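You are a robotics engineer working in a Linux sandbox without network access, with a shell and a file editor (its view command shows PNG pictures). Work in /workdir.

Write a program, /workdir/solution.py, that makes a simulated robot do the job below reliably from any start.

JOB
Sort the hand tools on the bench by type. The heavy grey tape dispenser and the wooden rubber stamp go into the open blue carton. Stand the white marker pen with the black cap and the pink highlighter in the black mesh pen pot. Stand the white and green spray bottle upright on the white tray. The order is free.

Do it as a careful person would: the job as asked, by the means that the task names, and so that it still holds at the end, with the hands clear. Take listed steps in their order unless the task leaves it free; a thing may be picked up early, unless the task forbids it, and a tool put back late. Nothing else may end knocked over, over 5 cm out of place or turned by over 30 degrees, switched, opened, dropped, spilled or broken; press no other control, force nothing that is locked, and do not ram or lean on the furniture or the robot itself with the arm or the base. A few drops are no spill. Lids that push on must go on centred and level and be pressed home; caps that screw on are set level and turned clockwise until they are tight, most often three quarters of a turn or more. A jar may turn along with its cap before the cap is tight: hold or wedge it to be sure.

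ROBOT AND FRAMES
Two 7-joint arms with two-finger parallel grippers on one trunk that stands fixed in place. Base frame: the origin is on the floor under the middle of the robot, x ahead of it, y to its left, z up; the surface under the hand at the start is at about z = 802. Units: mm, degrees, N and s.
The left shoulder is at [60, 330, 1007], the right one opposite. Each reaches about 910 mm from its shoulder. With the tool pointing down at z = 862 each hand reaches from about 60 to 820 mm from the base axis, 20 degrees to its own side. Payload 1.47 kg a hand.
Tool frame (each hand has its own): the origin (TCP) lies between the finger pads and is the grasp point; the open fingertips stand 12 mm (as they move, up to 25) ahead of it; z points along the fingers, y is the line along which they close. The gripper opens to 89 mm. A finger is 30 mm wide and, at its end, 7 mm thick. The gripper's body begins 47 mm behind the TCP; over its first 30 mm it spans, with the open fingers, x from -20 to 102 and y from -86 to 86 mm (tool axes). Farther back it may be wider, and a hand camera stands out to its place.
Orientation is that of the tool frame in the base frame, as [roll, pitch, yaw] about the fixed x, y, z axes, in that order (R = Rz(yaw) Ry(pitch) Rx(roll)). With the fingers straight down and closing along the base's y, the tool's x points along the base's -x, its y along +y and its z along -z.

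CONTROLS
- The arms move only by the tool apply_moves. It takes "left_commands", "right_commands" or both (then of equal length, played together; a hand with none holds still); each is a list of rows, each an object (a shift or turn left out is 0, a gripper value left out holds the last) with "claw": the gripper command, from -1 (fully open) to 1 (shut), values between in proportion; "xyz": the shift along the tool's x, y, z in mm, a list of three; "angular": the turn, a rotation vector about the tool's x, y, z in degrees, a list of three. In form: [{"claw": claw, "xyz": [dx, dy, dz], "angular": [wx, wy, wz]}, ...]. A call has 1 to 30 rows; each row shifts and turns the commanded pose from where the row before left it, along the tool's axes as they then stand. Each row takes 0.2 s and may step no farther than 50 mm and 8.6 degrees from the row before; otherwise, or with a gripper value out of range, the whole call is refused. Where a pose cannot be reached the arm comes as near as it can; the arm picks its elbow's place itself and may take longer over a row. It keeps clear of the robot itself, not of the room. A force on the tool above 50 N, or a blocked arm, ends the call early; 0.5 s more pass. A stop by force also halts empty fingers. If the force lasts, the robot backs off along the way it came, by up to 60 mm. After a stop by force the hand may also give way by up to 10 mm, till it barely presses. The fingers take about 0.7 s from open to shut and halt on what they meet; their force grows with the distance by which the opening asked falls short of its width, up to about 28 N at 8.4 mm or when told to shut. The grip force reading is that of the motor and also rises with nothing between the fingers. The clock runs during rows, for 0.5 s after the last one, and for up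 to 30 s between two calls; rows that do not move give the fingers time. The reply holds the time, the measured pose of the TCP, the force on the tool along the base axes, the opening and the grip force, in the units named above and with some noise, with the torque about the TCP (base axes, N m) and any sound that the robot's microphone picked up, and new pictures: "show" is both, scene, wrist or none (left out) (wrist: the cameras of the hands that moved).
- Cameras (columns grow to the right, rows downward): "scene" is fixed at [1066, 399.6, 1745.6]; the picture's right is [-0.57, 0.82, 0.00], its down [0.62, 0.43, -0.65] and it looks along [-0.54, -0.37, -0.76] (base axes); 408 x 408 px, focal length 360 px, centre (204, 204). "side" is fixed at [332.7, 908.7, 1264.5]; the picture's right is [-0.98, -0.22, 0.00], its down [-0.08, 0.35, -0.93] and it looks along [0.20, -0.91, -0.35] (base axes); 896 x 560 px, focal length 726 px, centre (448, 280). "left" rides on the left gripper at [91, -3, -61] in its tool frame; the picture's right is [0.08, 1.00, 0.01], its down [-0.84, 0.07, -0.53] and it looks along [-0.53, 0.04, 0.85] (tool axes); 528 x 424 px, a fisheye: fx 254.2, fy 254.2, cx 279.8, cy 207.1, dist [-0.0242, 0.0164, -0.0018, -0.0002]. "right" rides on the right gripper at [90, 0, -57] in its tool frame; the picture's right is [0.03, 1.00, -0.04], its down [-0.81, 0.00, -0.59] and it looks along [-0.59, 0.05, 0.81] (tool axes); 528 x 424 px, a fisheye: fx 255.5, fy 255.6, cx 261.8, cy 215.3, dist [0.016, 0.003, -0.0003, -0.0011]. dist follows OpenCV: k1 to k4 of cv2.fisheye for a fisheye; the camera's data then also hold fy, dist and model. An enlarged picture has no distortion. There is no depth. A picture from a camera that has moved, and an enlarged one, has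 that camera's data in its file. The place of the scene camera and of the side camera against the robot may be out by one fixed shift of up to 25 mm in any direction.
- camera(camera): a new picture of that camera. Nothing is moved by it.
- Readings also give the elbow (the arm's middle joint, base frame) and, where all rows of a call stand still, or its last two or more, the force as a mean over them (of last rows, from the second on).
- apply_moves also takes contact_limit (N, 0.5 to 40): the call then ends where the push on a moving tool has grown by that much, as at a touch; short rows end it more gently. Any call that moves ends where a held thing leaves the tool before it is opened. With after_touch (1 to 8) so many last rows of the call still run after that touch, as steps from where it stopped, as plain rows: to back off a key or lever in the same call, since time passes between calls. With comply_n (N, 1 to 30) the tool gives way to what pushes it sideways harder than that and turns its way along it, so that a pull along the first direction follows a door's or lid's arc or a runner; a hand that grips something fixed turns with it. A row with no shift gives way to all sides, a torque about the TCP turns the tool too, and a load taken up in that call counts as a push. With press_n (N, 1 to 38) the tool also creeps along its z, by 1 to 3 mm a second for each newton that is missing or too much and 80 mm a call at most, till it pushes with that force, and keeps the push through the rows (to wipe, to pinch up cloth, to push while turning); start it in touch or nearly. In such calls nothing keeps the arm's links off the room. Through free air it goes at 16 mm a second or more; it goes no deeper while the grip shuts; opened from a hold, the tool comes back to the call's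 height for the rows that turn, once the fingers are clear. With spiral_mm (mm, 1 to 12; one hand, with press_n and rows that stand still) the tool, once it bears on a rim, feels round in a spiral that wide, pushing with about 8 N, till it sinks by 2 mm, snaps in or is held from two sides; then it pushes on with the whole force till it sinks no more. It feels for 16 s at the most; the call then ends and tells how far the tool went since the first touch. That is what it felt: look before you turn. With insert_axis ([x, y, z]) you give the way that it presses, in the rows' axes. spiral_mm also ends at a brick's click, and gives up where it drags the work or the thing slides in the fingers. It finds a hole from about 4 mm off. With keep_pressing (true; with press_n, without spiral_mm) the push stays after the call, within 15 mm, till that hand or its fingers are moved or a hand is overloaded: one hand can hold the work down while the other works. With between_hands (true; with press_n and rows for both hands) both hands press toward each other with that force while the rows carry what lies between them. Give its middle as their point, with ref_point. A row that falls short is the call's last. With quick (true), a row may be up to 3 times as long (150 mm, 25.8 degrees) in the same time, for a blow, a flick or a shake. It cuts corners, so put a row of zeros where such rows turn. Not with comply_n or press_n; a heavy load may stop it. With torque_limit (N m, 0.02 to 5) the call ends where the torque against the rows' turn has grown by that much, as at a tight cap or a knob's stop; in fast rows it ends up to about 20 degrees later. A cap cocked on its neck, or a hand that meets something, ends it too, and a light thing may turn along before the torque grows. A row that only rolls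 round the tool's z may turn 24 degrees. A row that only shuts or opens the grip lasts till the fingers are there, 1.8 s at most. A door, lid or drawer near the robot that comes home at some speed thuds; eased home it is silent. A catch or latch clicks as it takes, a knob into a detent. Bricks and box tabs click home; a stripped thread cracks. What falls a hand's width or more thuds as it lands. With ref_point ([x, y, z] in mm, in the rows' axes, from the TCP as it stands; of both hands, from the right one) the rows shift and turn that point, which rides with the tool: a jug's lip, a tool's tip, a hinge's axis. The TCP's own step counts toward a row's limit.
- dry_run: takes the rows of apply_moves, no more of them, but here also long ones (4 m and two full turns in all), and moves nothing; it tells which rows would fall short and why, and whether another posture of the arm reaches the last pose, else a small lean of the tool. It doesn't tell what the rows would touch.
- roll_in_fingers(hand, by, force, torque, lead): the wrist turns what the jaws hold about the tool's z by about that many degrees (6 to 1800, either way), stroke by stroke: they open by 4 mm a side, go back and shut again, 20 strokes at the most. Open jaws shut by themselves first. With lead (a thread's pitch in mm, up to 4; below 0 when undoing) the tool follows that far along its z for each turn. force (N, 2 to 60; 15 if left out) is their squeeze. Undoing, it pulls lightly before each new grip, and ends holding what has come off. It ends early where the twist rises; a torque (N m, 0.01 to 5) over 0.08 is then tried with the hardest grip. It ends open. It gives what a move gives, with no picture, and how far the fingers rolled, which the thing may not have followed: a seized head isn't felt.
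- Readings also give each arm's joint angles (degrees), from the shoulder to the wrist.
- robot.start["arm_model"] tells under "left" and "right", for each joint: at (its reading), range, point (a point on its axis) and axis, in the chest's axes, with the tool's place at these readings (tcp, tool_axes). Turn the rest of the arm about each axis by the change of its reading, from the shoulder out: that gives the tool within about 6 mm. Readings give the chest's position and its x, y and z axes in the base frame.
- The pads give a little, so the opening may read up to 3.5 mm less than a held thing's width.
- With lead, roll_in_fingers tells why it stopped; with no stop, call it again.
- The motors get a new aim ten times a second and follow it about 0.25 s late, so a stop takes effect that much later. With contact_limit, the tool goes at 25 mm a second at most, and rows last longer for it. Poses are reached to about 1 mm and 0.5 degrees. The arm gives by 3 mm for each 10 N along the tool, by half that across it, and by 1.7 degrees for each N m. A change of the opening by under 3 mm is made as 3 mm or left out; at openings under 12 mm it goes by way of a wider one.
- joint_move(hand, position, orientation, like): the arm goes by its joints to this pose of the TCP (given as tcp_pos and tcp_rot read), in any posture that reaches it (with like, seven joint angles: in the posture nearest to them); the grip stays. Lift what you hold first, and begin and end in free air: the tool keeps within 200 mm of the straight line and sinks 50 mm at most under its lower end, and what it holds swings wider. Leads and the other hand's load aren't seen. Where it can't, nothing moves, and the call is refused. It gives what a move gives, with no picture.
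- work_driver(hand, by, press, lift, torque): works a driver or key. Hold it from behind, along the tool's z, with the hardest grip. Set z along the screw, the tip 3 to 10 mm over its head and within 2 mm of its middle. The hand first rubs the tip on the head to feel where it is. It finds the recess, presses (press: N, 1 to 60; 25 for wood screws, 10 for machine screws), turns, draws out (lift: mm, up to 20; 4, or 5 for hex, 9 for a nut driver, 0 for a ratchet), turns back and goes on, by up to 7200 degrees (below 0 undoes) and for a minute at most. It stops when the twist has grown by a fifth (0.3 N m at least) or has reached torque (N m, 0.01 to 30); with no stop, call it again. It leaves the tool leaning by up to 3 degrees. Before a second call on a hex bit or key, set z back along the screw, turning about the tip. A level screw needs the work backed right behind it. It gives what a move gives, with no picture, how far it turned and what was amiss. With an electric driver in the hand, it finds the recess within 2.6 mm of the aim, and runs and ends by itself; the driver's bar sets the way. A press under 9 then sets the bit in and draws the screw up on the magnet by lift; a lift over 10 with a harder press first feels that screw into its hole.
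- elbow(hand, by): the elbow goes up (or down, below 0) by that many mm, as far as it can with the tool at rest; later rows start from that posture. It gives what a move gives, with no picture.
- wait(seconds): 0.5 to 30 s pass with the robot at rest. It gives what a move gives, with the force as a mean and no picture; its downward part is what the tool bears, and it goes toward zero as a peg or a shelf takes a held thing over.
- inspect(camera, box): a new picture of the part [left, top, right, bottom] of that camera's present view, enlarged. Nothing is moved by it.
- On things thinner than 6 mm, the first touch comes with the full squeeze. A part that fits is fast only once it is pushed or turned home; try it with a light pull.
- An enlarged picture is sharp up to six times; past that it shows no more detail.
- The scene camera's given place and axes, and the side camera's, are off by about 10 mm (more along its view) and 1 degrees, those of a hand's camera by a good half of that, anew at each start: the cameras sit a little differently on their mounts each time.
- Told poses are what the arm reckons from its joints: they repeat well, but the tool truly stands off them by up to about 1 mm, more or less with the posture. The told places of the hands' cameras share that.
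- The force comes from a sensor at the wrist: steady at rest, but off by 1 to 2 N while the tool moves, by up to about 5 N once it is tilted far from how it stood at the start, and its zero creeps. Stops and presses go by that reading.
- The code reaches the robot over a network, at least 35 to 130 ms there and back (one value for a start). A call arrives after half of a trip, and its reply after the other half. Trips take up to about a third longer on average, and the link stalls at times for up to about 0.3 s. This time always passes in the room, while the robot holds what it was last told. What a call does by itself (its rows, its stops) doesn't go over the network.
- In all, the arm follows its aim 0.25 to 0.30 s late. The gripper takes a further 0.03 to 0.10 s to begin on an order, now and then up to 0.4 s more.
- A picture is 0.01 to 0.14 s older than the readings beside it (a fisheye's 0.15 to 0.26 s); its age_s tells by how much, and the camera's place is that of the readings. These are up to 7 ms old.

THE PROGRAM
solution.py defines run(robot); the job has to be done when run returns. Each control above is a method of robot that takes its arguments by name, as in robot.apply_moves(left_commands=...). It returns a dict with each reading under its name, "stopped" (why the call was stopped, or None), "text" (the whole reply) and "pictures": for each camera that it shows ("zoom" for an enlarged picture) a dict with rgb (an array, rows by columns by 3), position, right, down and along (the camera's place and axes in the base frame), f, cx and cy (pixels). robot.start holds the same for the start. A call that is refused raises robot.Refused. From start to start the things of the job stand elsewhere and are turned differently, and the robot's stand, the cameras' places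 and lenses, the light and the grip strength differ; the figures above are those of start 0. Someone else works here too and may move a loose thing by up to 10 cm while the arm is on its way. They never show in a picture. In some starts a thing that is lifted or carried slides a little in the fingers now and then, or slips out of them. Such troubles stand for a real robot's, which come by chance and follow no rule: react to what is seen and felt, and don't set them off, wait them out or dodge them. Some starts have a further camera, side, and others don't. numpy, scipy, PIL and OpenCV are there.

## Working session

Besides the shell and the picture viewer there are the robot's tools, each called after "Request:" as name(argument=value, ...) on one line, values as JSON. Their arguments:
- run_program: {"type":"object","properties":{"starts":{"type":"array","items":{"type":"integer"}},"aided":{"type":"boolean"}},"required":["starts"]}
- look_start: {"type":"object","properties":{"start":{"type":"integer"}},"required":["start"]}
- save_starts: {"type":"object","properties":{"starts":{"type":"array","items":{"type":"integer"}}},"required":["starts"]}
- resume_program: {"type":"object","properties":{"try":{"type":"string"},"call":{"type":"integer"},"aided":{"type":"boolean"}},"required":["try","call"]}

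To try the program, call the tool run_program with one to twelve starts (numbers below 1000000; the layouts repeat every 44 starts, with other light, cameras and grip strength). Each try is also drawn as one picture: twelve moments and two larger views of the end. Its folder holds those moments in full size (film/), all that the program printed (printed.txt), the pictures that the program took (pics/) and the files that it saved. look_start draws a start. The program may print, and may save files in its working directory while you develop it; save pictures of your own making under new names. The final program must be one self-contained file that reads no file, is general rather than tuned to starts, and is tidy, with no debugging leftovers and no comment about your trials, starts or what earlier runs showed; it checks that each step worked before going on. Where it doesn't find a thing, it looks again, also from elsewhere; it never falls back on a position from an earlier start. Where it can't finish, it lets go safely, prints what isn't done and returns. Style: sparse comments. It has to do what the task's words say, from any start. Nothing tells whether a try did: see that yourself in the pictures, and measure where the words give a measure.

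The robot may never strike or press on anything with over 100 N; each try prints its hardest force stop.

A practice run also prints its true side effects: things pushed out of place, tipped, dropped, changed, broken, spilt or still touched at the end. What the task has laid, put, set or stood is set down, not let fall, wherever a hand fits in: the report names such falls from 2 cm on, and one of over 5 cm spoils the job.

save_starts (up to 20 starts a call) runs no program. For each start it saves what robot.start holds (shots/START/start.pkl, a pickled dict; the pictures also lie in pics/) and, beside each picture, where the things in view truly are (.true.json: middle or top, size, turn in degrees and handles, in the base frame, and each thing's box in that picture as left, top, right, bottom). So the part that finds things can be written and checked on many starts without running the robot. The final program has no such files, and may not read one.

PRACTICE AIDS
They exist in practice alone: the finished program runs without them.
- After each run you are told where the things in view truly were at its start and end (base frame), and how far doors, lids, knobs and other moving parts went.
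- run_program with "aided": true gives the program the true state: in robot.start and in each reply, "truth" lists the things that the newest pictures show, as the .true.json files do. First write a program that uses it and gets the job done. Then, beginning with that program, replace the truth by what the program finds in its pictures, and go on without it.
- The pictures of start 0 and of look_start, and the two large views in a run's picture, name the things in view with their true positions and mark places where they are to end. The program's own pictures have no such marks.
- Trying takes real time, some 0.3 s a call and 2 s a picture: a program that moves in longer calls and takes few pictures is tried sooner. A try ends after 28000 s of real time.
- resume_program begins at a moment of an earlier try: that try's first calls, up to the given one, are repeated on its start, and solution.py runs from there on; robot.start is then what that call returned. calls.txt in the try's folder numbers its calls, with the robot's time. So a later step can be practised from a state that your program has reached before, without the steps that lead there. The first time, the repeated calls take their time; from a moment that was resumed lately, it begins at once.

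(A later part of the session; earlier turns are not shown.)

Request:
run_program(starts=[136,137,138,140,141,142,143,144,145,147,148,149], aided=true)

```text
start 136: the program ran to its end; ended at 383 s after 249 calls; force stops 0; side effects: none; picture: runs/017_start136/film.png
truly, at the start (base frame, mm): tape dispenser middle [501.0, 432.0, 842.0], turned -155.0 degrees; display carton middle [704.0, 245.0, 861.0], turned -75.0 degrees; rubber stamp middle [397.0, 121.0, 845.0], turned -126.0 degrees; spray bottle middle [450.0, -328.0, 941.0], turned 95.0 degrees; weighing tray top [701.0, -322.0, 809.0], turned -174.0 degrees; marker pen middle [464.0, -46.0, 815.0], turned 157.0 degrees; pen pot middle [695.0, -89.0, 855.0], turned -26.0 degrees; highlighter middle [532.0, 94.0, 815.0], turned 154.0 degrees; spray bottle trigger middle [453.0, -365.0, 1031.0], turned to -0.0 degrees (shut 0.0, open 20.0)
truly, at the end (base frame, mm): tape dispenser middle [677.0, 240.0, 846.0], turned -150.0 degrees; display carton middle [704.0, 245.0, 861.0], turned -75.0 degrees; rubber stamp middle [793.0, 270.0, 849.0], turned -77.0 degrees; spray bottle middle [704.0, -326.0, 945.0], turned 111.0 degrees; weighing tray top [701.0, -322.0, 809.0], turned -174.0 degrees; marker pen middle [696.0, -65.0, 878.0], turned -41.0 degrees; pen pot middle [695.0, -89.0, 855.0], turned -26.0 degrees; highlighter middle [706.0, -93.0, 869.0], turned -14.0 degrees
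truly, parts that move: spray bottle trigger turns from 0 (shut) to 20 (open) degrees: -0 at the start, -0 to -0 on the way, -0 at the end; bench basket front left wheel turns from 0 (shut) to 360 (open) degrees: 0 at the start, 0 to 0 on the way, 0 at the end; bench basket pull handle turns from 0 (shut) to 140 (open) degrees: -0 at the start, -0 to -0 on the way, -0 at the end; bench basket front handle turns from 0 (shut) to 92 (open) degrees: -0 at the start, -0 to -0 on the way, -0 at the end; scanner power switch turns from -9 (shut) to 9 (open) degrees: 9 at the start, 9 to 9 on the way, 9 at the end; white ruled notebook cover turns from 0 (shut) to 180 (open) degrees: -0 at the start, -0 to -0 on the way, -0 at the end; blue grid notebook cover turns from 0 (shut) to 180 (open) degrees: -0 at the start, -0 to -0 on the way, -0 at the end; green plain notebook cover turns from 0 (shut) to 180 (open) degrees: -0 at the start, -0 to -0 on the way, -0 at the end

start 137: the program ran to its end; ended at 411 s after 268 calls; force stops 0; side effects: none; picture: runs/017_start137/film.png
truly, at the start (base frame, mm): tape dispenser middle [492.0, 384.0, 839.0], turned 43.0 degrees; display carton middle [744.0, 363.0, 858.0], turned -86.0 degrees; rubber stamp middle [440.0, 163.0, 842.0], turned -125.0 degrees; spray bottle middle [655.0, -280.0, 938.0], turned -93.0 degrees; weighing tray top [851.0, -190.0, 806.0], turned -81.0 degrees; marker pen middle [596.0, 51.0, 813.0], turned -39.0 degrees; pen pot middle [778.0, 201.0, 852.0], turned -155.0 degrees; highlighter middle [541.0, -121.0, 812.0], turned 106.0 degrees; spray bottle trigger middle [657.0, -244.0, 1029.0], turned to -0.0 degrees (shut 0.0, open 20.0)
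truly, at the end (base frame, mm): tape dispenser middle [743.0, 378.0, 843.0], turned 34.0 degrees; display carton middle [744.0, 363.0, 858.0], turned -86.0 degrees; rubber stamp middle [835.0, 339.0, 846.0], turned -87.0 degrees; spray bottle middle [852.0, -188.0, 942.0], turned -127.0 degrees; weighing tray top [851.0, -190.0, 806.0], turned -81.0 degrees; marker pen middle [760.0, 208.0, 875.0], turned 39.0 degrees; pen pot middle [778.0, 201.0, 852.0], turned -155.0 degrees; highlighter middle [786.0, 209.0, 866.0], turned 46.0 degrees
truly, parts that move: spray bottle trigger turns from 0 (shut) to 20 (open) degrees: -0 at the start, -0 to -0 on the way, -0 at the end; bench basket front left wheel turns from 0 (shut) to 360 (open) degrees: 0 at the start, 0 to 0 on the way, 0 at the end; bench basket pull handle turns from 0 (shut) to 140 (open) degrees: -0 at the start, -0 to -0 on the way, -0 at the end; bench basket front handle turns from 0 (shut) to 92 (open) degrees: -0 at the start, -0 to -0 on the way, -0 at the end; white ruled notebook cover turns from 0 (shut) to 180 (open) degrees: -0 at the start, -0 to -0 on the way, -0 at the end; bench basket rear left wheel turns from 0 (shut) to 360 (open) degrees: 0 at the start, 0 to 0 on the way, 0 at the end; scanner power switch turns from -9 (shut) to 9 (open) degrees: 9 at the start, 9 to 9 on the way, 9 at the end; printer power switch slides from 0 (shut) to 16 (open) mm: 0 at the start, 0 to 0 on the way, 0 at the end

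start 138: the program ran to its end; ended at 397 s after 254 calls; force stops 0; side effects: none; picture: runs/017_start138/film.png
truly, at the start (base frame, mm): tape dispenser middle [414.0, 595.0, 831.0], turned 145.0 degrees; display carton middle [695.0, 386.0, 850.0], turned -97.0 degrees; rubber stamp middle [532.0, 247.0, 834.0], turned 167.0 degrees; spray bottle middle [492.0, -315.0, 930.0], turned 32.0 degrees; weighing tray top [758.0, -66.0, 798.0], turned -85.0 degrees; marker pen middle [456.0, 91.0, 804.0], turned 102.0 degrees; pen pot middle [742.0, 204.0, 844.0], turned -180.0 degrees; highlighter middle [515.0, -13.0, 804.0], turned 4.0 degrees; spray bottle trigger middle [461.0, -335.0, 1020.0], turned to -0.0 degrees (shut 0.0, open 20.0); bench basket pull handle middle [645.0, 692.0, 1021.0], turned to -0.0 degrees (shut 0.0, open 140.0)
truly, at the end (base frame, mm): tape dispenser middle [649.0, 392.0, 835.0], turned 173.0 degrees; display carton middle [696.0, 386.0, 850.0], turned -97.0 degrees; rubber stamp middle [780.0, 358.0, 838.0], turned 109.0 degrees; spray bottle middle [747.0, -80.0, 934.0], turned 18.0 degrees; weighing tray top [758.0, -66.0, 798.0], turned -85.0 degrees; marker pen middle [730.0, 224.0, 867.0], turned 39.0 degrees; pen pot middle [743.0, 204.0, 844.0], turned -180.0 degrees; highlighter middle [755.0, 206.0, 858.0], turned 13.0 degrees
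truly, parts that move: spray bottle trigger turns from 0 (shut) to 20 (open) degrees: -0 at the start, -0 to -0 on the way, -0 at the end; bench basket pull handle turns from 0 (shut) to 140 (open) degrees: -0 at the start, -0 to -0 on the way, -0 at the end; bench basket front left wheel turns from 0 (shut) to 360 (open) degrees: 0 at the start, 0 to 0 on the way, 0 at the end; white ruled notebook cover turns from 0 (shut) to 180 (open) degrees: -0 at the start, -0 to -0 on the way, -0 at the end; bench basket front right wheel turns from 0 (shut) to 360 (open) degrees: 0 at the start, 0 to 0 on the way, 0 at the end; bench basket front handle turns from 0 (shut) to 92 (open) degrees: -0 at the start, -0 to -0 on the way, -0 at the end; scanner power switch turns from -9 (shut) to 9 (open) degrees: 9 at the start, 9 to 9 on the way, 9 at the end; blue grid notebook cover turns from 0 (shut) to 180 (open) degrees: -0 at the start, -0 to -0 on the way, -0 at the end

start 140: the program ran to its end; ended at 368 s after 246 calls; force stops 0; side effects: none; picture: runs/017_start140/film.png
truly, at the start (base frame, mm): tape dispenser middle [535.0, 563.0, 843.0], turned 86.0 degrees; display carton middle [718.0, 385.0, 862.0], turned -105.0 degrees; rubber stamp middle [576.0, 217.0, 846.0], turned 29.0 degrees; spray bottle middle [450.0, -133.0, 942.0], turned -27.0 degrees; weighing tray top [760.0, -92.0, 810.0], turned 170.0 degrees; marker pen middle [421.0, 81.0, 816.0], turned -21.0 degrees; pen pot middle [771.0, 195.0, 856.0], turned 13.0 degrees; highlighter middle [539.0, 105.0, 815.0], turned 69.0 degrees; spray bottle trigger middle [417.0, -117.0, 1032.0], turned to -0.0 degrees (shut 0.0, open 20.0)
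truly, at the end (base frame, mm): tape dispenser middle [689.0, 393.0, 847.0], turned 15.0 degrees; display carton middle [718.0, 385.0, 862.0], turned -105.0 degrees; rubber stamp middle [767.0, 344.0, 850.0], turned 34.0 degrees; spray bottle middle [743.0, -102.0, 946.0], turned 20.0 degrees; weighing tray top [760.0, -92.0, 810.0], turned 170.0 degrees; marker pen middle [782.0, 176.0, 878.0], turned 49.0 degrees; pen pot middle [772.0, 196.0, 856.0], turned 13.0 degrees; highlighter middle [783.0, 203.0, 870.0], turned 31.0 degrees
truly, parts that move: spray bottle trigger turns from 0 (shut) to 20 (open) degrees: -0 at the start, -0 to -0 on the way, -0 at the end; bench basket front left wheel turns from 0 (shut) to 360 (open) degrees: 0 at the start, 0 to 0 on the way, 0 at the end; white ruled notebook cover turns from 0 (shut) to 180 (open) degrees: -0 at the start, -0 to -0 on the way, -0 at the end; bench basket pull handle turns from 0 (shut) to 140 (open) degrees: -0 at the start, -0 to -0 on the way, -0 at the end; bench basket front handle turns from 0 (shut) to 92 (open) degrees: -0 at the start, -0 to -0 on the way, -0 at the end; bench basket front right wheel turns from 0 (shut) to 360 (open) degrees: 0 at the start, 0 to 0 on the way, 0 at the end; scanner power switch turns from -9 (shut) to 9 (open) degrees: 9 at the start, 9 to 9 on the way, 9 at the end; blue grid notebook cover turns from 0 (shut) to 180 (open) degrees: -0 at the start, -0 to -0 on the way, -0 at the end

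start 141: the program ran to its end; ended at 416 s after 287 calls; force stops 0; side effects: none; picture: runs/017_start141/film.png
truly, at the start (base frame, mm): tape dispenser middle [528.0, 402.0, 842.0], turned 147.0 degrees; display carton middle [668.0, 230.0, 861.0], turned -82.0 degrees; rubber stamp middle [359.0, 85.0, 845.0], turned 15.0 degrees; spray bottle middle [507.0, -289.0, 941.0], turned -141.0 degrees; weighing tray top [924.0, -189.0, 809.0], turned -150.0 degrees; marker pen middle [455.0, -30.0, 815.0], turned 65.0 degrees; pen pot middle [861.0, 79.0, 855.0], turned -71.0 degrees; highlighter middle [616.0, -97.0, 815.0], turned -90.0 degrees; spray bottle trigger middle [536.0, -266.0, 1031.0], turned to -0.0 degrees (shut 0.0, open 20.0)
truly, at the end (base frame, mm): tape dispenser middle [669.0, 229.0, 846.0], turned 173.0 degrees; display carton middle [668.0, 230.0, 861.0], turned -82.0 degrees; rubber stamp middle [675.0, 290.0, 849.0], turned -5.0 degrees; spray bottle middle [890.0, -211.0, 945.0], turned -150.0 degrees; weighing tray top [924.0, -189.0, 809.0], turned -150.0 degrees; marker pen middle [862.0, 59.0, 878.0], turned -46.0 degrees; pen pot middle [862.0, 79.0, 855.0], turned -71.0 degrees; highlighter middle [874.0, 79.0, 869.0], turned 179.0 degrees
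truly, parts that move: spray bottle trigger turns from 0 (shut) to 20 (open) degrees: -0 at the start, -0 to -0 on the way, -0 at the end; bench basket front left wheel turns from 0 (shut) to 360 (open) degrees: 0 at the start, 0 to 0 on the way, 0 at the end; bench basket pull handle turns from 0 (shut) to 140 (open) degrees: -0 at the start, -0 to -0 on the way, -0 at the end; bench basket front handle turns from 0 (shut) to 92 (open) degrees: -0 at the start, -0 to -0 on the way, -0 at the end; scanner power switch turns from -9 (shut) to 9 (open) degrees: 9 at the start, 9 to 9 on the way, 9 at the end; white ruled notebook cover turns from 0 (shut) to 180 (open) degrees: -0 at the start, -0 to -0 on the way, -0 at the end; blue grid notebook cover turns from 0 (shut) to 180 (open) degrees: -0 at the start, -0 to -0 on the way, -0 at the end; green plain notebook cover turns from 0 (shut) to 180 (open) degrees: -0 at the start, -0 to -0 on the way, -0 at the end
Setback: the marker pen slipped out of the fingers

start 142: the program ran to its end; ended at 680 s after 487 calls; force stops 0; side effects: spray tipped; stamp on the floor; picture: runs/017_start142/film.png
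truly, at the start (base frame, mm): tape dispenser middle [417.0, 383.0, 840.0], turned 144.0 degrees; display carton middle [713.0, 306.0, 859.0], turned -17.0 degrees; rubber stamp middle [441.0, -207.0, 843.0], turned -70.0 degrees; spray bottle middle [544.0, -78.0, 939.0], turned -77.0 degrees; weighing tray top [830.0, -184.0, 807.0], turned 2.0 degrees; marker pen middle [441.0, -85.0, 813.0], turned -124.0 degrees; pen pot middle [543.0, 154.0, 853.0], turned 177.0 degrees; highlighter middle [680.0, -11.0, 813.0], turned 2.0 degrees; spray bottle trigger middle [535.0, -42.0, 1029.0], turned to -0.0 degrees (shut 0.0, open 20.0)
truly, at the end (base frame, mm): tape dispenser middle [704.0, 278.0, 844.0], turned 118.0 degrees; display carton middle [714.0, 306.0, 859.0], turned -17.0 degrees; rubber stamp middle [1021.0, -345.0, 20.0], turned -125.0 degrees; spray bottle middle [400.0, -155.0, 832.0], turned -39.0 degrees; weighing tray top [830.0, -184.0, 807.0], turned 2.0 degrees; marker pen middle [-53.0, 173.0, 56.0], turned -163.0 degrees; pen pot middle [543.0, 153.0, 853.0], turned 177.0 degrees; highlighter middle [547.0, 144.0, 866.0], turned 105.0 degrees
truly, parts that move: spray bottle trigger turns from 0 (shut) to 20 (open) degrees: -0 at the start, -0 to -0 on the way, -0 at the end; bench basket front left wheel turns from 0 (shut) to 360 (open) degrees: 0 at the start, 0 to 0 on the way, 0 at the end; bench basket pull handle turns from 0 (shut) to 140 (open) degrees: -0 at the start, -0 to -0 on the way, -0 at the end; scanner power switch turns from -9 (shut) to 9 (open) degrees: 9 at the start, 9 to 9 on the way, 9 at the end; bench basket front handle turns from 0 (shut) to 92 (open) degrees: -0 at the start, -0 to -0 on the way, -0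 at the end
Setback: the spray bottle slipped out of the fingers
The marker pen was not found.
The marker pen was not found.
The marker pen was not found.
Setback: the highlighter slipped out of the fingers
Setback: no way to take what is left
Setback: no way to take what is left
Setback: no way to take what is left
Setback: no way to take what is left
Setback: no way to take what is left
Setback: no way to take what is left
Setback: no way to take what is left
Not done: the spray bottle was not seen in its place (tray).
Not done: the rubber stamp was not seen in its place (carton).
Not done: the marker pen was not seen in its place (pen pot).

start 143: the program ran to its end; ended at 683 s after 430 calls; force stops 0; side effects: none; picture: runs/017_start143/film.png
truly, at the start (base frame, mm): tape dispenser middle [457.0, 105.0, 842.0], turned 140.0 degrees; display carton middle [663.0, 317.0, 861.0], turned 86.0 degrees; rubber stamp middle [554.0, -11.0, 845.0], turned 0.0 degrees; spray bottle middle [470.0, -441.0, 941.0], turned -12.0 degrees; weighing tray top [813.0, -286.0, 809.0], turned -79.0 degrees; marker pen middle [502.0, -143.0, 815.0], turned -51.0 degrees; pen pot middle [722.0, 10.0, 855.0], turned -159.0 degrees; highlighter middle [626.0, -90.0, 814.0], turned -89.0 degrees; spray bottle trigger middle [434.0, -434.0, 1031.0], turned to -0.0 degrees (shut 0.0, open 20.0)
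truly, at the end (base frame, mm): tape dispenser middle [693.0, 314.0, 846.0], turned -140.0 degrees; display carton middle [663.0, 317.0, 861.0], turned 86.0 degrees; rubber stamp middle [591.0, 338.0, 849.0], turned -4.0 degrees; spray bottle middle [782.0, -287.0, 945.0], turned 11.0 degrees; weighing tray top [813.0, -286.0, 809.0], turned -79.0 degrees; marker pen middle [721.0, -14.0, 877.0], turned 175.0 degrees; pen pot middle [722.0, 10.0, 855.0], turned -159.0 degrees; highlighter middle [728.0, 26.0, 870.0], turned 60.0 degrees
truly, parts that move: spray bottle trigger turns from 0 (shut) to 20 (open) degrees: -0 at the start, -0 to -0 on the way, -0 at the end; scanner power switch turns from -9 (shut) to 9 (open) degrees: 9 at the start, 9 to 9 on the way, 9 at the end; white ruled notebook cover turns from 0 (shut) to 180 (open) degrees: -0 at the start, -0 to -0 on the way, -0 at the end; bench basket pull handle turns from 0 (shut) to 140 (open) degrees: -0 at the start, -0 to -0 on the way, -0 at the end; bench basket front handle turns from 0 (shut) to 92 (open) degrees: -0 at the start, -0 to -0 on the way, -0 at the end; bench basket front right wheel turns from 0 (shut) to 360 (open) degrees: 0 at the start, 0 to 0 on the way, 0 at the end; blue grid notebook cover turns from 0 (shut) to 180 (open) degrees: -0 at the start, -0 to -0 on the way, -0 at the end; green plain notebook cover turns from 0 (shut) to 180 (open) degrees: -0 at the start, -0 to -0 on the way, -0 at the end
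Setback: the highlighter slipped out of the fingers
Setback: the highlighter slipped out of the fingers
Trying again: the pen pot is not to be seen
Trying again: the pen pot is not to be seen
Trying again: the pen pot is not to be seen
Setback: the marker pen slipped out of the fingers
Setback: the tape dispenser slipped out of the fingers
Setback: the marker pen slipped out of the fingers
Setback: the marker pen slipped out of the fingers

start 144: the program ran to its end; ended at 416 s after 277 calls; force stops 0; side effects: none; picture: runs/017_start144/film.png
truly, at the start (base frame, mm): tape dispenser middle [476.0, 253.0, 829.0], turned -142.0 degrees; display carton middle [736.0, 283.0, 848.0], turned -110.0 degrees; rubber stamp middle [593.0, -6.0, 832.0], turned -100.0 degrees; spray bottle middle [526.0, -494.0, 928.0], turned -79.0 degrees; weighing tray top [742.0, -330.0, 796.0], turned 103.0 degrees; marker pen middle [485.0, -123.0, 802.0], turned 103.0 degrees; pen pot middle [864.0, -27.0, 842.0], turned -78.0 degrees; highlighter middle [658.0, -92.0, 801.0], turned 11.0 degrees; spray bottle trigger middle [518.0, -459.0, 1018.0], turned to -0.0 degrees (shut 0.0, open 20.0)
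truly, at the end (base frame, mm): tape dispenser middle [694.0, 300.0, 833.0], turned -155.0 degrees; display carton middle [736.0, 283.0, 848.0], turned -110.0 degrees; rubber stamp middle [772.0, 252.0, 836.0], turned -139.0 degrees; spray bottle middle [737.0, -328.0, 932.0], turned -75.0 degrees; weighing tray top [742.0, -330.0, 796.0], turned 103.0 degrees; marker pen middle [855.0, -46.0, 864.0], turned -53.0 degrees; pen pot middle [865.0, -27.0, 842.0], turned -78.0 degrees; highlighter middle [878.0, -28.0, 856.0], turned 0.0 degrees
truly, parts that move: spray bottle trigger turns from 0 (shut) to 20 (open) degrees: -0 at the start, -0 to -0 on the way, -0 at the end; scanner power switch turns from -9 (shut) to 9 (open) degrees: 9 at the start, 9 to 9 on the way, 9 at the end; white ruled notebook cover turns from 0 (shut) to 180 (open) degrees: -0 at the start, -0 to -0 on the way, -0 at the end; blue grid notebook cover turns from 0 (shut) to 180 (open) degrees: -0 at the start, -0 to -0 on the way, -0 at the end; bench basket front left wheel turns from 0 (shut) to 360 (open) degrees: 0 at the start, 0 to 0 on the way, 0 at the end; bench basket pull handle turns from 0 (shut) to 140 (open) degrees: -0 at the start, -0 to -0 on the way, -0 at the end; bench basket front handle turns from 0 (shut) to 92 (open) degrees: -0 at the start, -0 to -0 on the way, -0 at the end; printer power switch slides from 0 (shut) to 16 (open) mm: 0 at the start, 0 to 0 on the way, 0 at the end
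Setback: it found no way there; nothing moved
Setback: it found no way there; nothing moved

start 145: the program ran to its end; ended at 380 s after 249 calls; force stops 0; side effects: none; picture: runs/017_start145/film.png
truly, at the start (base frame, mm): tape dispenser middle [528.0, 440.0, 839.0], turned 154.0 degrees; display carton middle [771.0, 308.0, 858.0], turned -101.0 degrees; rubber stamp middle [485.0, 23.0, 842.0], turned 28.0 degrees; spray bottle middle [582.0, -260.0, 938.0], turned -59.0 degrees; weighing tray top [820.0, -174.0, 806.0], turned -102.0 degrees; marker pen middle [629.0, -91.0, 812.0], turned -109.0 degrees; pen pot middle [728.0, 151.0, 852.0], turned -77.0 degrees; highlighter middle [524.0, 216.0, 812.0], turned -16.0 degrees; spray bottle trigger middle [563.0, -228.0, 1028.0], turned to -0.0 degrees (shut 0.0, open 20.0); bench basket pull handle middle [675.0, 695.0, 1029.0], turned to -0.0 degrees (shut 0.0, open 140.0)
truly, at the end (base frame, mm): tape dispenser middle [727.0, 319.0, 843.0], turned 49.0 degrees; display carton middle [772.0, 308.0, 858.0], turned -101.0 degrees; rubber stamp middle [795.0, 273.0, 846.0], turned 19.0 degrees; spray bottle middle [808.0, -184.0, 942.0], turned -10.0 degrees; weighing tray top [820.0, -174.0, 806.0], turned -102.0 degrees; marker pen middle [718.0, 174.0, 875.0], turned -5.0 degrees; pen pot middle [729.0, 151.0, 852.0], turned -77.0 degrees; highlighter middle [739.0, 156.0, 866.0], turned -152.0 degrees
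truly, parts that move: spray bottle trigger turns from 0 (shut) to 20 (open) degrees: -0 at the start, -0 to -0 on the way, -0 at the end; bench basket pull handle turns from 0 (shut) to 140 (open) degrees: -0 at the start, -0 to -0 on the way, -0 at the end; bench basket front left wheel turns from 0 (shut) to 360 (open) degrees: 0 at the start, 0 to 0 on the way, 0 at the end; white ruled notebook cover turns from 0 (shut) to 180 (open) degrees: -0 at the start, -0 to -0 on the way, -0 at the end; bench basket front handle turns from 0 (shut) to 92 (open) degrees: -0 at the start, -0 to -0 on the way, -0 at the end; scanner power switch turns from -9 (shut) to 9 (open) degrees: 9 at the start, 9 to 9 on the way, 9 at the end; blue grid notebook cover turns from 0 (shut) to 180 (open) degrees: -0 at the start, -0 to -0 on the way, -0 at the end

start 147: the program ran to its end; ended at 396 s after 257 calls; force stops 0; side effects: none; picture: runs/017_start147/film.png
truly, at the start (base frame, mm): tape dispenser middle [440.0, 448.0, 830.0], turned -39.0 degrees; display carton middle [755.0, 289.0, 849.0], turned -125.0 degrees; rubber stamp middle [395.0, 133.0, 833.0], turned -111.0 degrees; spray bottle middle [428.0, -362.0, 929.0], turned 72.0 degrees; weighing tray top [710.0, -221.0, 797.0], turned -165.0 degrees; marker pen middle [570.0, 52.0, 803.0], turned -102.0 degrees; pen pot middle [679.0, 82.0, 843.0], turned -168.0 degrees; highlighter middle [463.0, 23.0, 802.0], turned -105.0 degrees; spray bottle trigger middle [417.0, -397.0, 1019.0], turned to -0.0 degrees (shut 0.0, open 20.0)
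truly, at the end (base frame, mm): tape dispenser middle [751.0, 292.0, 834.0], turned -36.0 degrees; display carton middle [756.0, 287.0, 849.0], turned -125.0 degrees; rubber stamp middle [686.0, 267.0, 837.0], turned -37.0 degrees; spray bottle middle [693.0, -243.0, 933.0], turned 45.0 degrees; weighing tray top [710.0, -221.0, 797.0], turned -165.0 degrees; marker pen middle [690.0, 61.0, 865.0], turned 17.0 degrees; pen pot middle [680.0, 82.0, 843.0], turned -168.0 degrees; highlighter middle [688.0, 90.0, 856.0], turned -135.0 degrees
truly, parts that move: spray bottle trigger turns from 0 (shut) to 20 (open) degrees: -0 at the start, -0 to -0 on the way, -0 at the end; bench basket pull handle turns from 0 (shut) to 140 (open) degrees: -0 at the start, -0 to -0 on the way, -0 at the end; bench basket front left wheel turns from 0 (shut) to 360 (open) degrees: 0 at the start, 0 to 0 on the way, 0 at the end; bench basket front handle turns from 0 (shut) to 92 (open) degrees: -0 at the start, -0 to -0 on the way, -0 at the end; bench basket rear left wheel turns from 0 (shut) to 360 (open) degrees: 0 at the start, 0 to 0 on the way, 0 at the end; white ruled notebook cover turns from 0 (shut) to 180 (open) degrees: -0 at the start, -0 to -0 on the way, -0 at the end; scanner power switch turns from -9 (shut) to 9 (open) degrees: 9 at the start, 9 to 9 on the way, 9 at the end; blue grid notebook cover turns from 0 (shut) to 180 (open) degrees: -0 at the start, -0 to -0 on the way, -0 at the end

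start 148: the program ran to its end; ended at 456 s after 288 calls; force stops 0; side effects: none; picture: runs/017_start148/film.png
truly, at the start (base frame, mm): tape dispenser middle [433.0, 409.0, 845.0], turned -88.0 degrees; display carton middle [655.0, 413.0, 864.0], turned -99.0 degrees; rubber stamp middle [484.0, 96.0, 848.0], turned -7.0 degrees; spray bottle middle [548.0, -259.0, 944.0], turned 150.0 degrees; weighing tray top [785.0, 11.0, 812.0], turned -179.0 degrees; marker pen middle [458.0, 13.0, 818.0], turned 158.0 degrees; pen pot middle [814.0, 197.0, 858.0], turned 100.0 degrees; highlighter middle [566.0, -116.0, 817.0], turned 41.0 degrees; spray bottle trigger middle [580.0, -277.0, 1034.0], turned to -0.0 degrees (shut 0.0, open 20.0)
truly, at the end (base frame, mm): tape dispenser middle [682.0, 408.0, 849.0], turned -9.0 degrees; display carton middle [655.0, 413.0, 864.0], turned -99.0 degrees; rubber stamp middle [568.0, 444.0, 852.0], turned 53.0 degrees; spray bottle middle [791.0, 7.0, 948.0], turned 150.0 degrees; weighing tray top [785.0, 11.0, 812.0], turned -179.0 degrees; marker pen middle [815.0, 218.0, 880.0], turned 122.0 degrees; pen pot middle [815.0, 197.0, 858.0], turned 100.0 degrees; highlighter middle [827.0, 192.0, 872.0], turned 159.0 degrees
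truly, parts that move: spray bottle trigger turns from 0 (shut) to 20 (open) degrees: -0 at the start, -0 to -0 on the way, -0 at the end; white ruled notebook cover turns from 0 (shut) to 180 (open) degrees: -0 at the start, -0 to -0 on the way, -0 at the end; bench basket front left wheel turns from 0 (shut) to 360 (open) degrees: 0 at the start, 0 to 0 on the way, 0 at the end; bench basket pull handle turns from 0 (shut) to 140 (open) degrees: -0 at the start, -0 to -0 on the way, -0 at the end; bench basket front handle turns from 0 (shut) to 92 (open) degrees: -0 at the start, -0 to -0 on the way, -0 at the end
Setback: the marker pen slipped out of the fingers

start 149: the program ran to its end; ended at 668 s after 438 calls; force stops 0; side effects: none; picture: runs/017_start149/film.png
truly, at the start (base frame, mm): tape dispenser middle [562.0, 476.0, 845.0], turned 166.0 degrees; display carton middle [764.0, 298.0, 864.0], turned -90.0 degrees; rubber stamp middle [535.0, 19.0, 848.0], turned 21.0 degrees; spray bottle middle [571.0, -193.0, 944.0], turned -18.0 degrees; weighing tray top [832.0, -123.0, 812.0], turned -87.0 degrees; marker pen middle [600.0, -82.0, 818.0], turned -3.0 degrees; pen pot middle [681.0, 124.0, 858.0], turned 46.0 degrees; highlighter middle [423.0, 1.0, 817.0], turned 95.0 degrees; spray bottle trigger middle [536.0, -182.0, 1034.0], turned to -0.0 degrees (shut 0.0, open 20.0)
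truly, at the end (base frame, mm): tape dispenser middle [717.0, 285.0, 849.0], turned -46.0 degrees; display carton middle [763.0, 298.0, 864.0], turned -90.0 degrees; rubber stamp middle [807.0, 297.0, 852.0], turned 46.0 degrees; spray bottle middle [803.0, -121.0, 948.0], turned 17.0 degrees; weighing tray top [832.0, -123.0, 812.0], turned -87.0 degrees; marker pen middle [697.0, 111.0, 881.0], turned 16.0 degrees; pen pot middle [681.0, 125.0, 858.0], turned 46.0 degrees; highlighter middle [683.0, 138.0, 872.0], turned 73.0 degrees
truly, parts that move: spray bottle trigger turns from 0 (shut) to 20 (open) degrees: -0 at the start, -0 to -0 on the way, -0 at the end; scanner power switch turns from -9 (shut) to 9 (open) degrees: 9 at the start, 9 to 9 on the way, 9 at the end; white ruled notebook cover turns from 0 (shut) to 180 (open) degrees: -0 at the start, -0 to -0 on the way, -0 at the end; blue grid notebook cover turns from 0 (shut) to 180 (open) degrees: -0 at the start, -0 to -0 on the way, -0 at the end; bench basket front left wheel turns from 0 (shut) to 360 (open) degrees: 0 at the start, 0 to 0 on the way, 0 at the end; bench basket pull handle turns from 0 (shut) to 140 (open) degrees: -0 at the start, -0 to -0 on the way, -0 at the end; bench basket front handle turns from 0 (shut) to 92 (open) degrees: -0 at the start, -0 to -0 on the way, -0 at the end; bench basket front right wheel turns from 0 (shut) to 360 (open) degrees: 0 at the start, 0 to 0 on the way, 0 at the end
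Setback: the highlighter slipped out of the fingers
Trying again: no way to put the rubber stamp down
Setback: the rubber stamp slipped out of the fingers
```

```bash
cd /workdir/dev && ls && cat lg.sh build.sh && wc -l src/* && ls /workdir /workdir/tries 2>/dev/null | tail -40
```

```text
a.png
b.png
base0.py
build.sh
c1.py
c2.py
c3.py
c4.py
c5.py
c6.py
c7.py
c8.py
e1.py
ed.py
hv.py
lg.sh
m1.py
o1.txt
o2.txt
p1.py
p2.py
p3.py
p4.py
p5.py
pv.py
sc0.png
sc1.png
sc2.png
sh.py
shelves.pkl
src
src_v1
src_v2
t.py
t1.py
t2.py
t3.py
t4.py
tail.py
tr.py
v5.pkl
vw.py
w10.pkl
w24.pkl
w25.pkl
w9.pkl
x1.py
x2.py
z1.py
z2.py
z3.py
z4.py
#!/bin/bash
# lg.sh RUN : short story of each try
for d in /workdir/runs/$1_start*; do echo "== $d $(grep ^cpu $d/log.txt)"; grep -E 'PRINT|REFUSED|False|^  find|moved ([2-9][0-9]|[0-9]{3})\.' $d/log.txt | tail -n +10 | cut -c1-${2:-150}; done
#!/bin/bash
cd /workdir/dev; cat src/*.py "$@" > ../solution.py; python -m py_compile ../solution.py && wc -l ../solution.py; rm -rf ../__pycache__
  188 src/a_geometry.py
  172 src/b_shapes.py
  301 src/c_vision.py
  123 src/c_zscene.py
  163 src/d_arm.py
  313 src/e_plan.py
  326 src/f_job.py
 1586 total
/workdir:
dev
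pics
runs
shots
solution.py
start0
```

```bash
cd /workdir/dev && cat src/f_job*
```

```text
# ---------------------------------------------------------------- the job

MOST_TRIES = 7
EASY_POSTURE = [0, -55, 0, 122, 0, 60, 0]
SURVEY = ((400, 150, 1300, -30, 52), (430, 300, 1330, -10, 75), (360, 400, 1300, 15, 42))
SECOND_SURVEY = ((520, 120, 1260, -15, 25), (480, 480, 1290, -40, 35), (330, 250, 1250, 25, 20))


class Job:
    def __init__(self, robot):
        self.robot, self.scene = robot, Scene()
        self.arms = {name: Arm(robot.start, name) for name in ("left", "right")}
        self.planner = Planner(self.arms, self.scene)
        self.tries = dict.fromkeys(self.scene.things, 0)

    def read(self, reply):
        for arm in self.arms.values():
            arm.read(reply)
            if arm.held:
                arm.held.pose = arm.tool @ arm.hold
        return reply["stopped"]

    def play(self, arm, rows, **options):
        for first in range(0, len(rows), 30):
            stopped = self.read(self.robot.apply_moves(**{arm.name + "_commands": rows[first:first + 30]}, **options))
            if stopped and arm.held:
                self.read(self.robot.wait(seconds=0.8))
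            if arm.held and arm.opening < 6:
                thing = self.let_go(arm)
                raise Setback(f"the {thing.name} slipped out of the fingers")
            if stopped:
                return stopped
        return None

    def let_go(self, arm):
        thing, arm.held = arm.held, None
        thing.pose, thing.lost = self.scene.settled(thing), True
        return thing

    def move(self, arm, frames, stride=45, **options):
        if max(part.max() for part in apart(arm.tool, np.array(frames))) < 0.7:
            return
        stopped = self.play(arm, arm.rows(frames, stride), **options)
        distance, angle = apart(arm.tool, frames[-1])
        if stopped or distance > 8 or angle > 4:
            raise Setback(f"the {arm.name} hand did not get there ({stopped or 'out of reach'})")

    def touch(self, arm, depth, force):
        """Sink slowly until something pushes back; tells whether it did."""
        return bool(self.play(arm, arm.rows([shift(z=-depth) @ arm.tool], 1.2), contact_limit=force))

    def open(self, arm, opening):
        self.play(arm, [{"claw": 1 - 2 * opening / FULL_OPENING}, {}])

    def travel(self, arm, route):
        for leg in route.legs[:3]:
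            self.move(arm, leg, (15 if arm.load > 3 else 25) if arm.held else 45)

    def swing(self, arm, goal):
        angles = Rotation.from_matrix(goal[:3, :3]).as_euler("xyz", degrees=True)
        self.read(self.robot.joint_move(hand=arm.name, position=origin(goal).tolist(), orientation=angles.tolist(),
                                        like=EASY_POSTURE))

    def go(self, arm, goal):
        """Take the empty hand to a pose high over the bench."""
        route = self.planner.free_route(arm, goal[None])
        if route:
            self.travel(arm, route)
        else:
            self.play(arm, arm.rows([raised(arm.tool, self.scene.level + 380)], 30), contact_limit=10)
            self.swing(arm, goal)

    def rest(self, arm, target=None):
        self.go(arm, arm.perch(target))
        if arm.opening < FULL_OPENING - 5:
            self.open(arm, FULL_OPENING)

    def look(self, arm, target=None, radius=170):
        box = arm.window(target, radius)
        picture = self.robot.inspect(camera=arm.name, box=box)["pictures"]["zoom"]
        other = self.arms[arm.other]
        balls = np.vstack([each.link_balls(each.joints) for each in (arm, other)])
        view = View(picture, arm.name, arm.outlines(camera=False) + other.outlines(camera=True), balls)
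        view.mount(arm.correction)
        if arm.grey is not None:
            view.balance(arm.grey)
        return view

    def watch(self, arm, target=None, radius=170):
        """A view from each hand, once this one has settled."""
        self.play(arm, [{}])
        return [self.look(each, target, radius) for each in (arm, self.arms[arm.other])]

    def tour(self, stations):
        views = []
        for arm in self.arms.values():
            for x, y, z, azimuth, tilt in stations:
                self.go(arm, tool_pose((x, y * arm.side, z), azimuth * arm.side, tilt))
                self.play(arm, [{}])
                views.append(self.look(arm))
            self.rest(arm)
        return views + self.watch(arm)

    def survey(self):
        """Calibrate the hand cameras and find everything."""
        for arm in sorted(self.arms.values(), key=lambda each: -each.side * each.tool[1, 3]):
            self.go(arm, pose(arm.tool[:3, :3], (300, 250 * arm.side, 1290)))
        views = self.watch(arm)
        self.rest(self.arms["right"])
        views += self.tour(SURVEY)
        corrections = calibrate(views)
        for arm in self.arms.values():
            own = [view for view in views if view.hand == arm.name]
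            arm.correction = corrections[arm.name]
            arm.grey = bench_grey(own, lattice(range(450, 1000, 20), range(-500, 700, 20), BENCH_HEIGHT))
            for view in own:
                view.mount(arm.correction)
                view.balance(arm.grey)
        for thing in self.scene.things:
            self.scene.find(thing, views)
        self.scene.map_bench(views)

    def outlooks(self, thing):
        """Sets of views for finding a thing: of where it was, from above that place, and from all round."""
        if thing.pose is not None and thing is not self.scene.shelf:
            target = thing.centre()
            yield self.watch(self.arms["left"], target, 300)
            for arm in sorted(self.arms.values(), key=lambda each: norm(each.shoulder - target)):
                route = self.planner.vantage(arm, target)
                if route:
                    self.travel(arm, route)
                    views = self.watch(arm, target, 350)
                    self.rest(arm)
                    yield views
        yield self.tour(SECOND_SURVEY)
        yield self.tour(SURVEY)

    def seek(self, thing):
        for views in self.outlooks(thing):
            if thing.pose is not None and self.scene.track(thing, views) or self.scene.find(thing, views):
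                return
        self.tries[thing] += 3
        print(f"The {thing.name} was not found.")

    def refresh(self, views, *needed):
        """Bring all loose things up to date; the needed ones have to be seen."""
        held = [arm.held for arm in self.arms.values()]
        for thing in self.scene.known(self.scene.shelf):
            if thing not in held and not self.scene.track(thing, views, 0 if thing in needed else 10) and thing in needed:
                raise Setback(f"the {thing.name} is not to be seen")

    def reach_for(self, pick):
        """Bring the open fingers around the thing, following it if it is moved."""
        arm, thing = pick.arm, pick.thing
        for _ in range(5):
            planned = thing.pose
            self.open(arm, pick.opening)
            self.travel(arm, pick.route)
            self.refresh(self.watch(arm, thing.centre()), thing)
            if thing.moved(planned) < 8:
                goal, seen = thing.pose @ inv(planned) @ pick.route.goal, thing.pose
                entry = goal @ inv(pick.route.goal) @ pick.route.entry
                self.move(arm, [entry])
                self.move(arm, [shift(z=6) @ goal], 15, contact_limit=6)
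                if self.scene.track(thing, self.watch(arm, thing.centre())) is not False and thing.moved(seen) < 6:
                    return pick, goal
                self.move(arm, [entry], 15)
            pick = self.planner.best_pick([arm], thing, pick.places)
            if not pick:
                break
        raise Setback(f"the {thing.name} is not where the hand went for it")

    def grasp(self, pick, goal):
        arm, thing = pick.arm, pick.thing
        tips = carry(goal, lattice((-15, 15), 0, fingertip(pick.grip.width)))
        if tips[:, 2].min() > thing.foot() + 5:
            self.move(arm, [goal], 3, contact_limit=6)
        elif self.touch(arm, 14, 3):
            self.move(arm, [shift(z=3.5) @ arm.tool], 3)
        self.play(arm, [{}, {}])
        unloaded = arm.force[2]
        self.open(arm, 0)
        if not -7 < arm.opening - pick.grip.width < 7:
            raise Setback(f"the fingers missed the {thing.name}")
        hold = inv(arm.tool) @ thing.pose
        arm.held, arm.hold = thing, shift(y=-carry(hold, np.array([pick.grip.point]))[0, 1]) @ hold
        self.move(arm, pick.hoist @ arm.tool, 8, contact_limit=20)
        self.play(arm, [{}, {}])
        arm.load = max(unloaded - arm.force[2], 0)

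    def check_hold(self, arm, views):
        """See how the thing sits in the fingers now."""
        thing, others = arm.held, self.scene.known(arm.held)
        pads = arm.tool @ shift(z=fingertip(arm.opening) - 10)
        frame, score = best_fit(thing, [thing.pose], views, others, IN_HAND, pads)
        if score < SURE:
            x, z, angle = grid(range(-20, 21, 4), range(-12, 21, 4), range(-60, 61, 3))
            frames = pads @ shift(x, 0, z) @ turn(Y, angle) @ inv(pads) @ thing.pose
            other = best_fit(thing, best_guesses(thing, frames, views, 3), views, others, IN_HAND, pads)
            frame, score = other if other[1] > score + 0.1 else (frame, score)
        if score > FOUND:
            thing.pose, arm.hold = frame, inv(arm.tool) @ frame

    def bring(self, arm, places):
        """Carry the held thing to just over its place; returns the tool pose that sets it down."""
        thing, holder = arm.held, self.scene.homes[arm.held]
        needed = [holder] if places == self.planner.home_places else []
        for tolerance in range(6, 17, 2):
            routes = self.planner.put_routes(arm, arm.tool, arm.joints, thing, arm.hold, arm.opening, places(thing))
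            route = next(routes, None)
            if not route:
                break
            hold, stood = arm.hold, holder.pose
            self.travel(arm, route)
            views = self.watch(arm, (thing.centre() + thing.centre(route.goal @ hold)) / 2, 200)
            self.check_hold(arm, views)
            self.refresh(views, *needed)
            if max(thing.moved(arm.tool @ hold), holder.moved(stood)) < tolerance:
                slide = thing.centre(arm.tool @ hold) - thing.centre() + (origin(holder.pose) - origin(stood)) * (1 - Z)
                return pose(position=slide) @ route.goal
        raise Setback(f"no way to put the {thing.name} down")

    def set_down(self, arm, goal):
        above = raised(goal, arm.tool[2, 3])
        self.move(arm, [above], 10)
        blocked = self.play(arm, arm.rows([shift(z=10) @ goal], 15), contact_limit=5 + arm.load / 2)
        if blocked and arm.tool[2, 3] > goal[2, 3] + 14 or not self.touch(arm, 35, 2.5 + arm.load):
            self.move(arm, [above], 15)
            raise Setback(f"the {arm.held.name} did not come to rest where it should")
        self.move(arm, [shift(z=1.5) @ arm.tool], 2)
        self.let_go(arm)
        self.draw_back(arm)

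    def draw_back(self, arm):
        self.open(arm, release_opening(arm.opening))
        self.move(arm, [self.planner.way_out(arm)], 15, contact_limit=5)

    def deliver(self, arm, choices):
        """Set the held thing down at the first kind of place that works out."""
        for places in choices:
            try:
                self.check_hold(arm, self.watch(arm, arm.held.centre()))
                return self.set_down(arm, self.bring(arm, places))
            except Setback as setback:
                if not arm.held:
                    raise
                print("Trying again:", setback)
                self.planner.variety += 0.5
        raise Setback(f"no place to put the {arm.held.name}")

    def choose(self, waiting):
        """The easiest pick that takes a thing home or, failing that, to a handier place on the bench."""
        delays = {thing: 6 * (first in waiting) for thing, first in self.scene.better_after.items()}
        delays[self.scene.bottle] = 2
        handicaps = {thing: delays.get(thing, 0) + self.tries[thing] for thing in waiting}
        for places in (self.planner.home_places, self.planner.bench_places):
            best, least = None, np.inf
            for thing in sorted(waiting, key=handicaps.get):
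                if least > handicaps[thing] + 1.2:
                    self.planner.variety = 0.3 * self.tries[thing]
                    pick = self.planner.best_pick(self.arms.values(), thing, places)
                    if pick and pick.cost + handicaps[thing] < least:
                        best, least = pick, pick.cost + handicaps[thing]
            if best:
                return best
        for thing in waiting:
            self.tries[thing] += 1
        raise Setback("no way to take what is left")

    def transfer(self, pick):
        arm, thing = pick.arm, pick.thing
        self.planner.variety = 0.3 * self.tries[thing]
        self.tries[thing] += 1
        self.rest(self.arms[arm.other], (thing.centre() + self.scene.homes[thing].centre()) / 2)
        self.grasp(*self.reach_for(pick))
        self.deliver(arm, [pick.places] * 3 + [self.planner.bench_places] * 2)
        views = self.watch(arm, thing.centre())
        self.scene.track(thing, views)
        self.refresh(views)
        self.rest(arm)

    def recover(self):
        """Lower and free whatever is still held, and bring the hands clear."""
        for arm in sorted(self.arms.values(), key=lambda each: each.tool[2, 3]):
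            with suppress(Setback, self.robot.Refused):
                if arm.held:
                    depth = arm.held.foot() - self.scene.level + 10
                    self.play(arm, arm.rows([shift(z=-depth) @ arm.tool], 3), contact_limit=4 + arm.load)
                    self.let_go(arm)
                if clearance(carry_balls(arm.tool, hand_balls(arm.opening)), self.scene.known()) < 25:
                    self.draw_back(arm)
            with suppress(Setback, self.robot.Refused):
                self.rest(arm)

    def undone(self):
        return [thing for thing in self.scene.homes if thing.lost or not self.scene.at_home(thing)]

    def step(self):
        """Look things over and move one of them; False once nothing is left to try."""
        if self.arms["left"].grey is None:
            self.survey()
        self.refresh(self.watch(self.arms["left"]))
        for thing in self.scene.things:
            while thing.lost and self.tries[thing] < MOST_TRIES:
                self.seek(thing)
        waiting = [thing for thing in self.undone()
                   if self.tries[thing] < MOST_TRIES and not (thing.lost or self.scene.homes[thing].lost)]
        if waiting:
            self.transfer(self.choose(waiting))
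        return bool(waiting)

    def work(self):
        for _ in range(MOST_TRIES * len(self.scene.homes)):
            try:
                if not self.step():
                    break
            except (Setback, self.robot.Refused) as setback:
                print("Setback:", setback)
                self.recover()


def run(robot):
    job = Job(robot)
    job.work()
    for thing in job.undone():
        print(f"Not done: the {thing.name} was not seen in its place ({job.scene.homes[thing].name}).")
```

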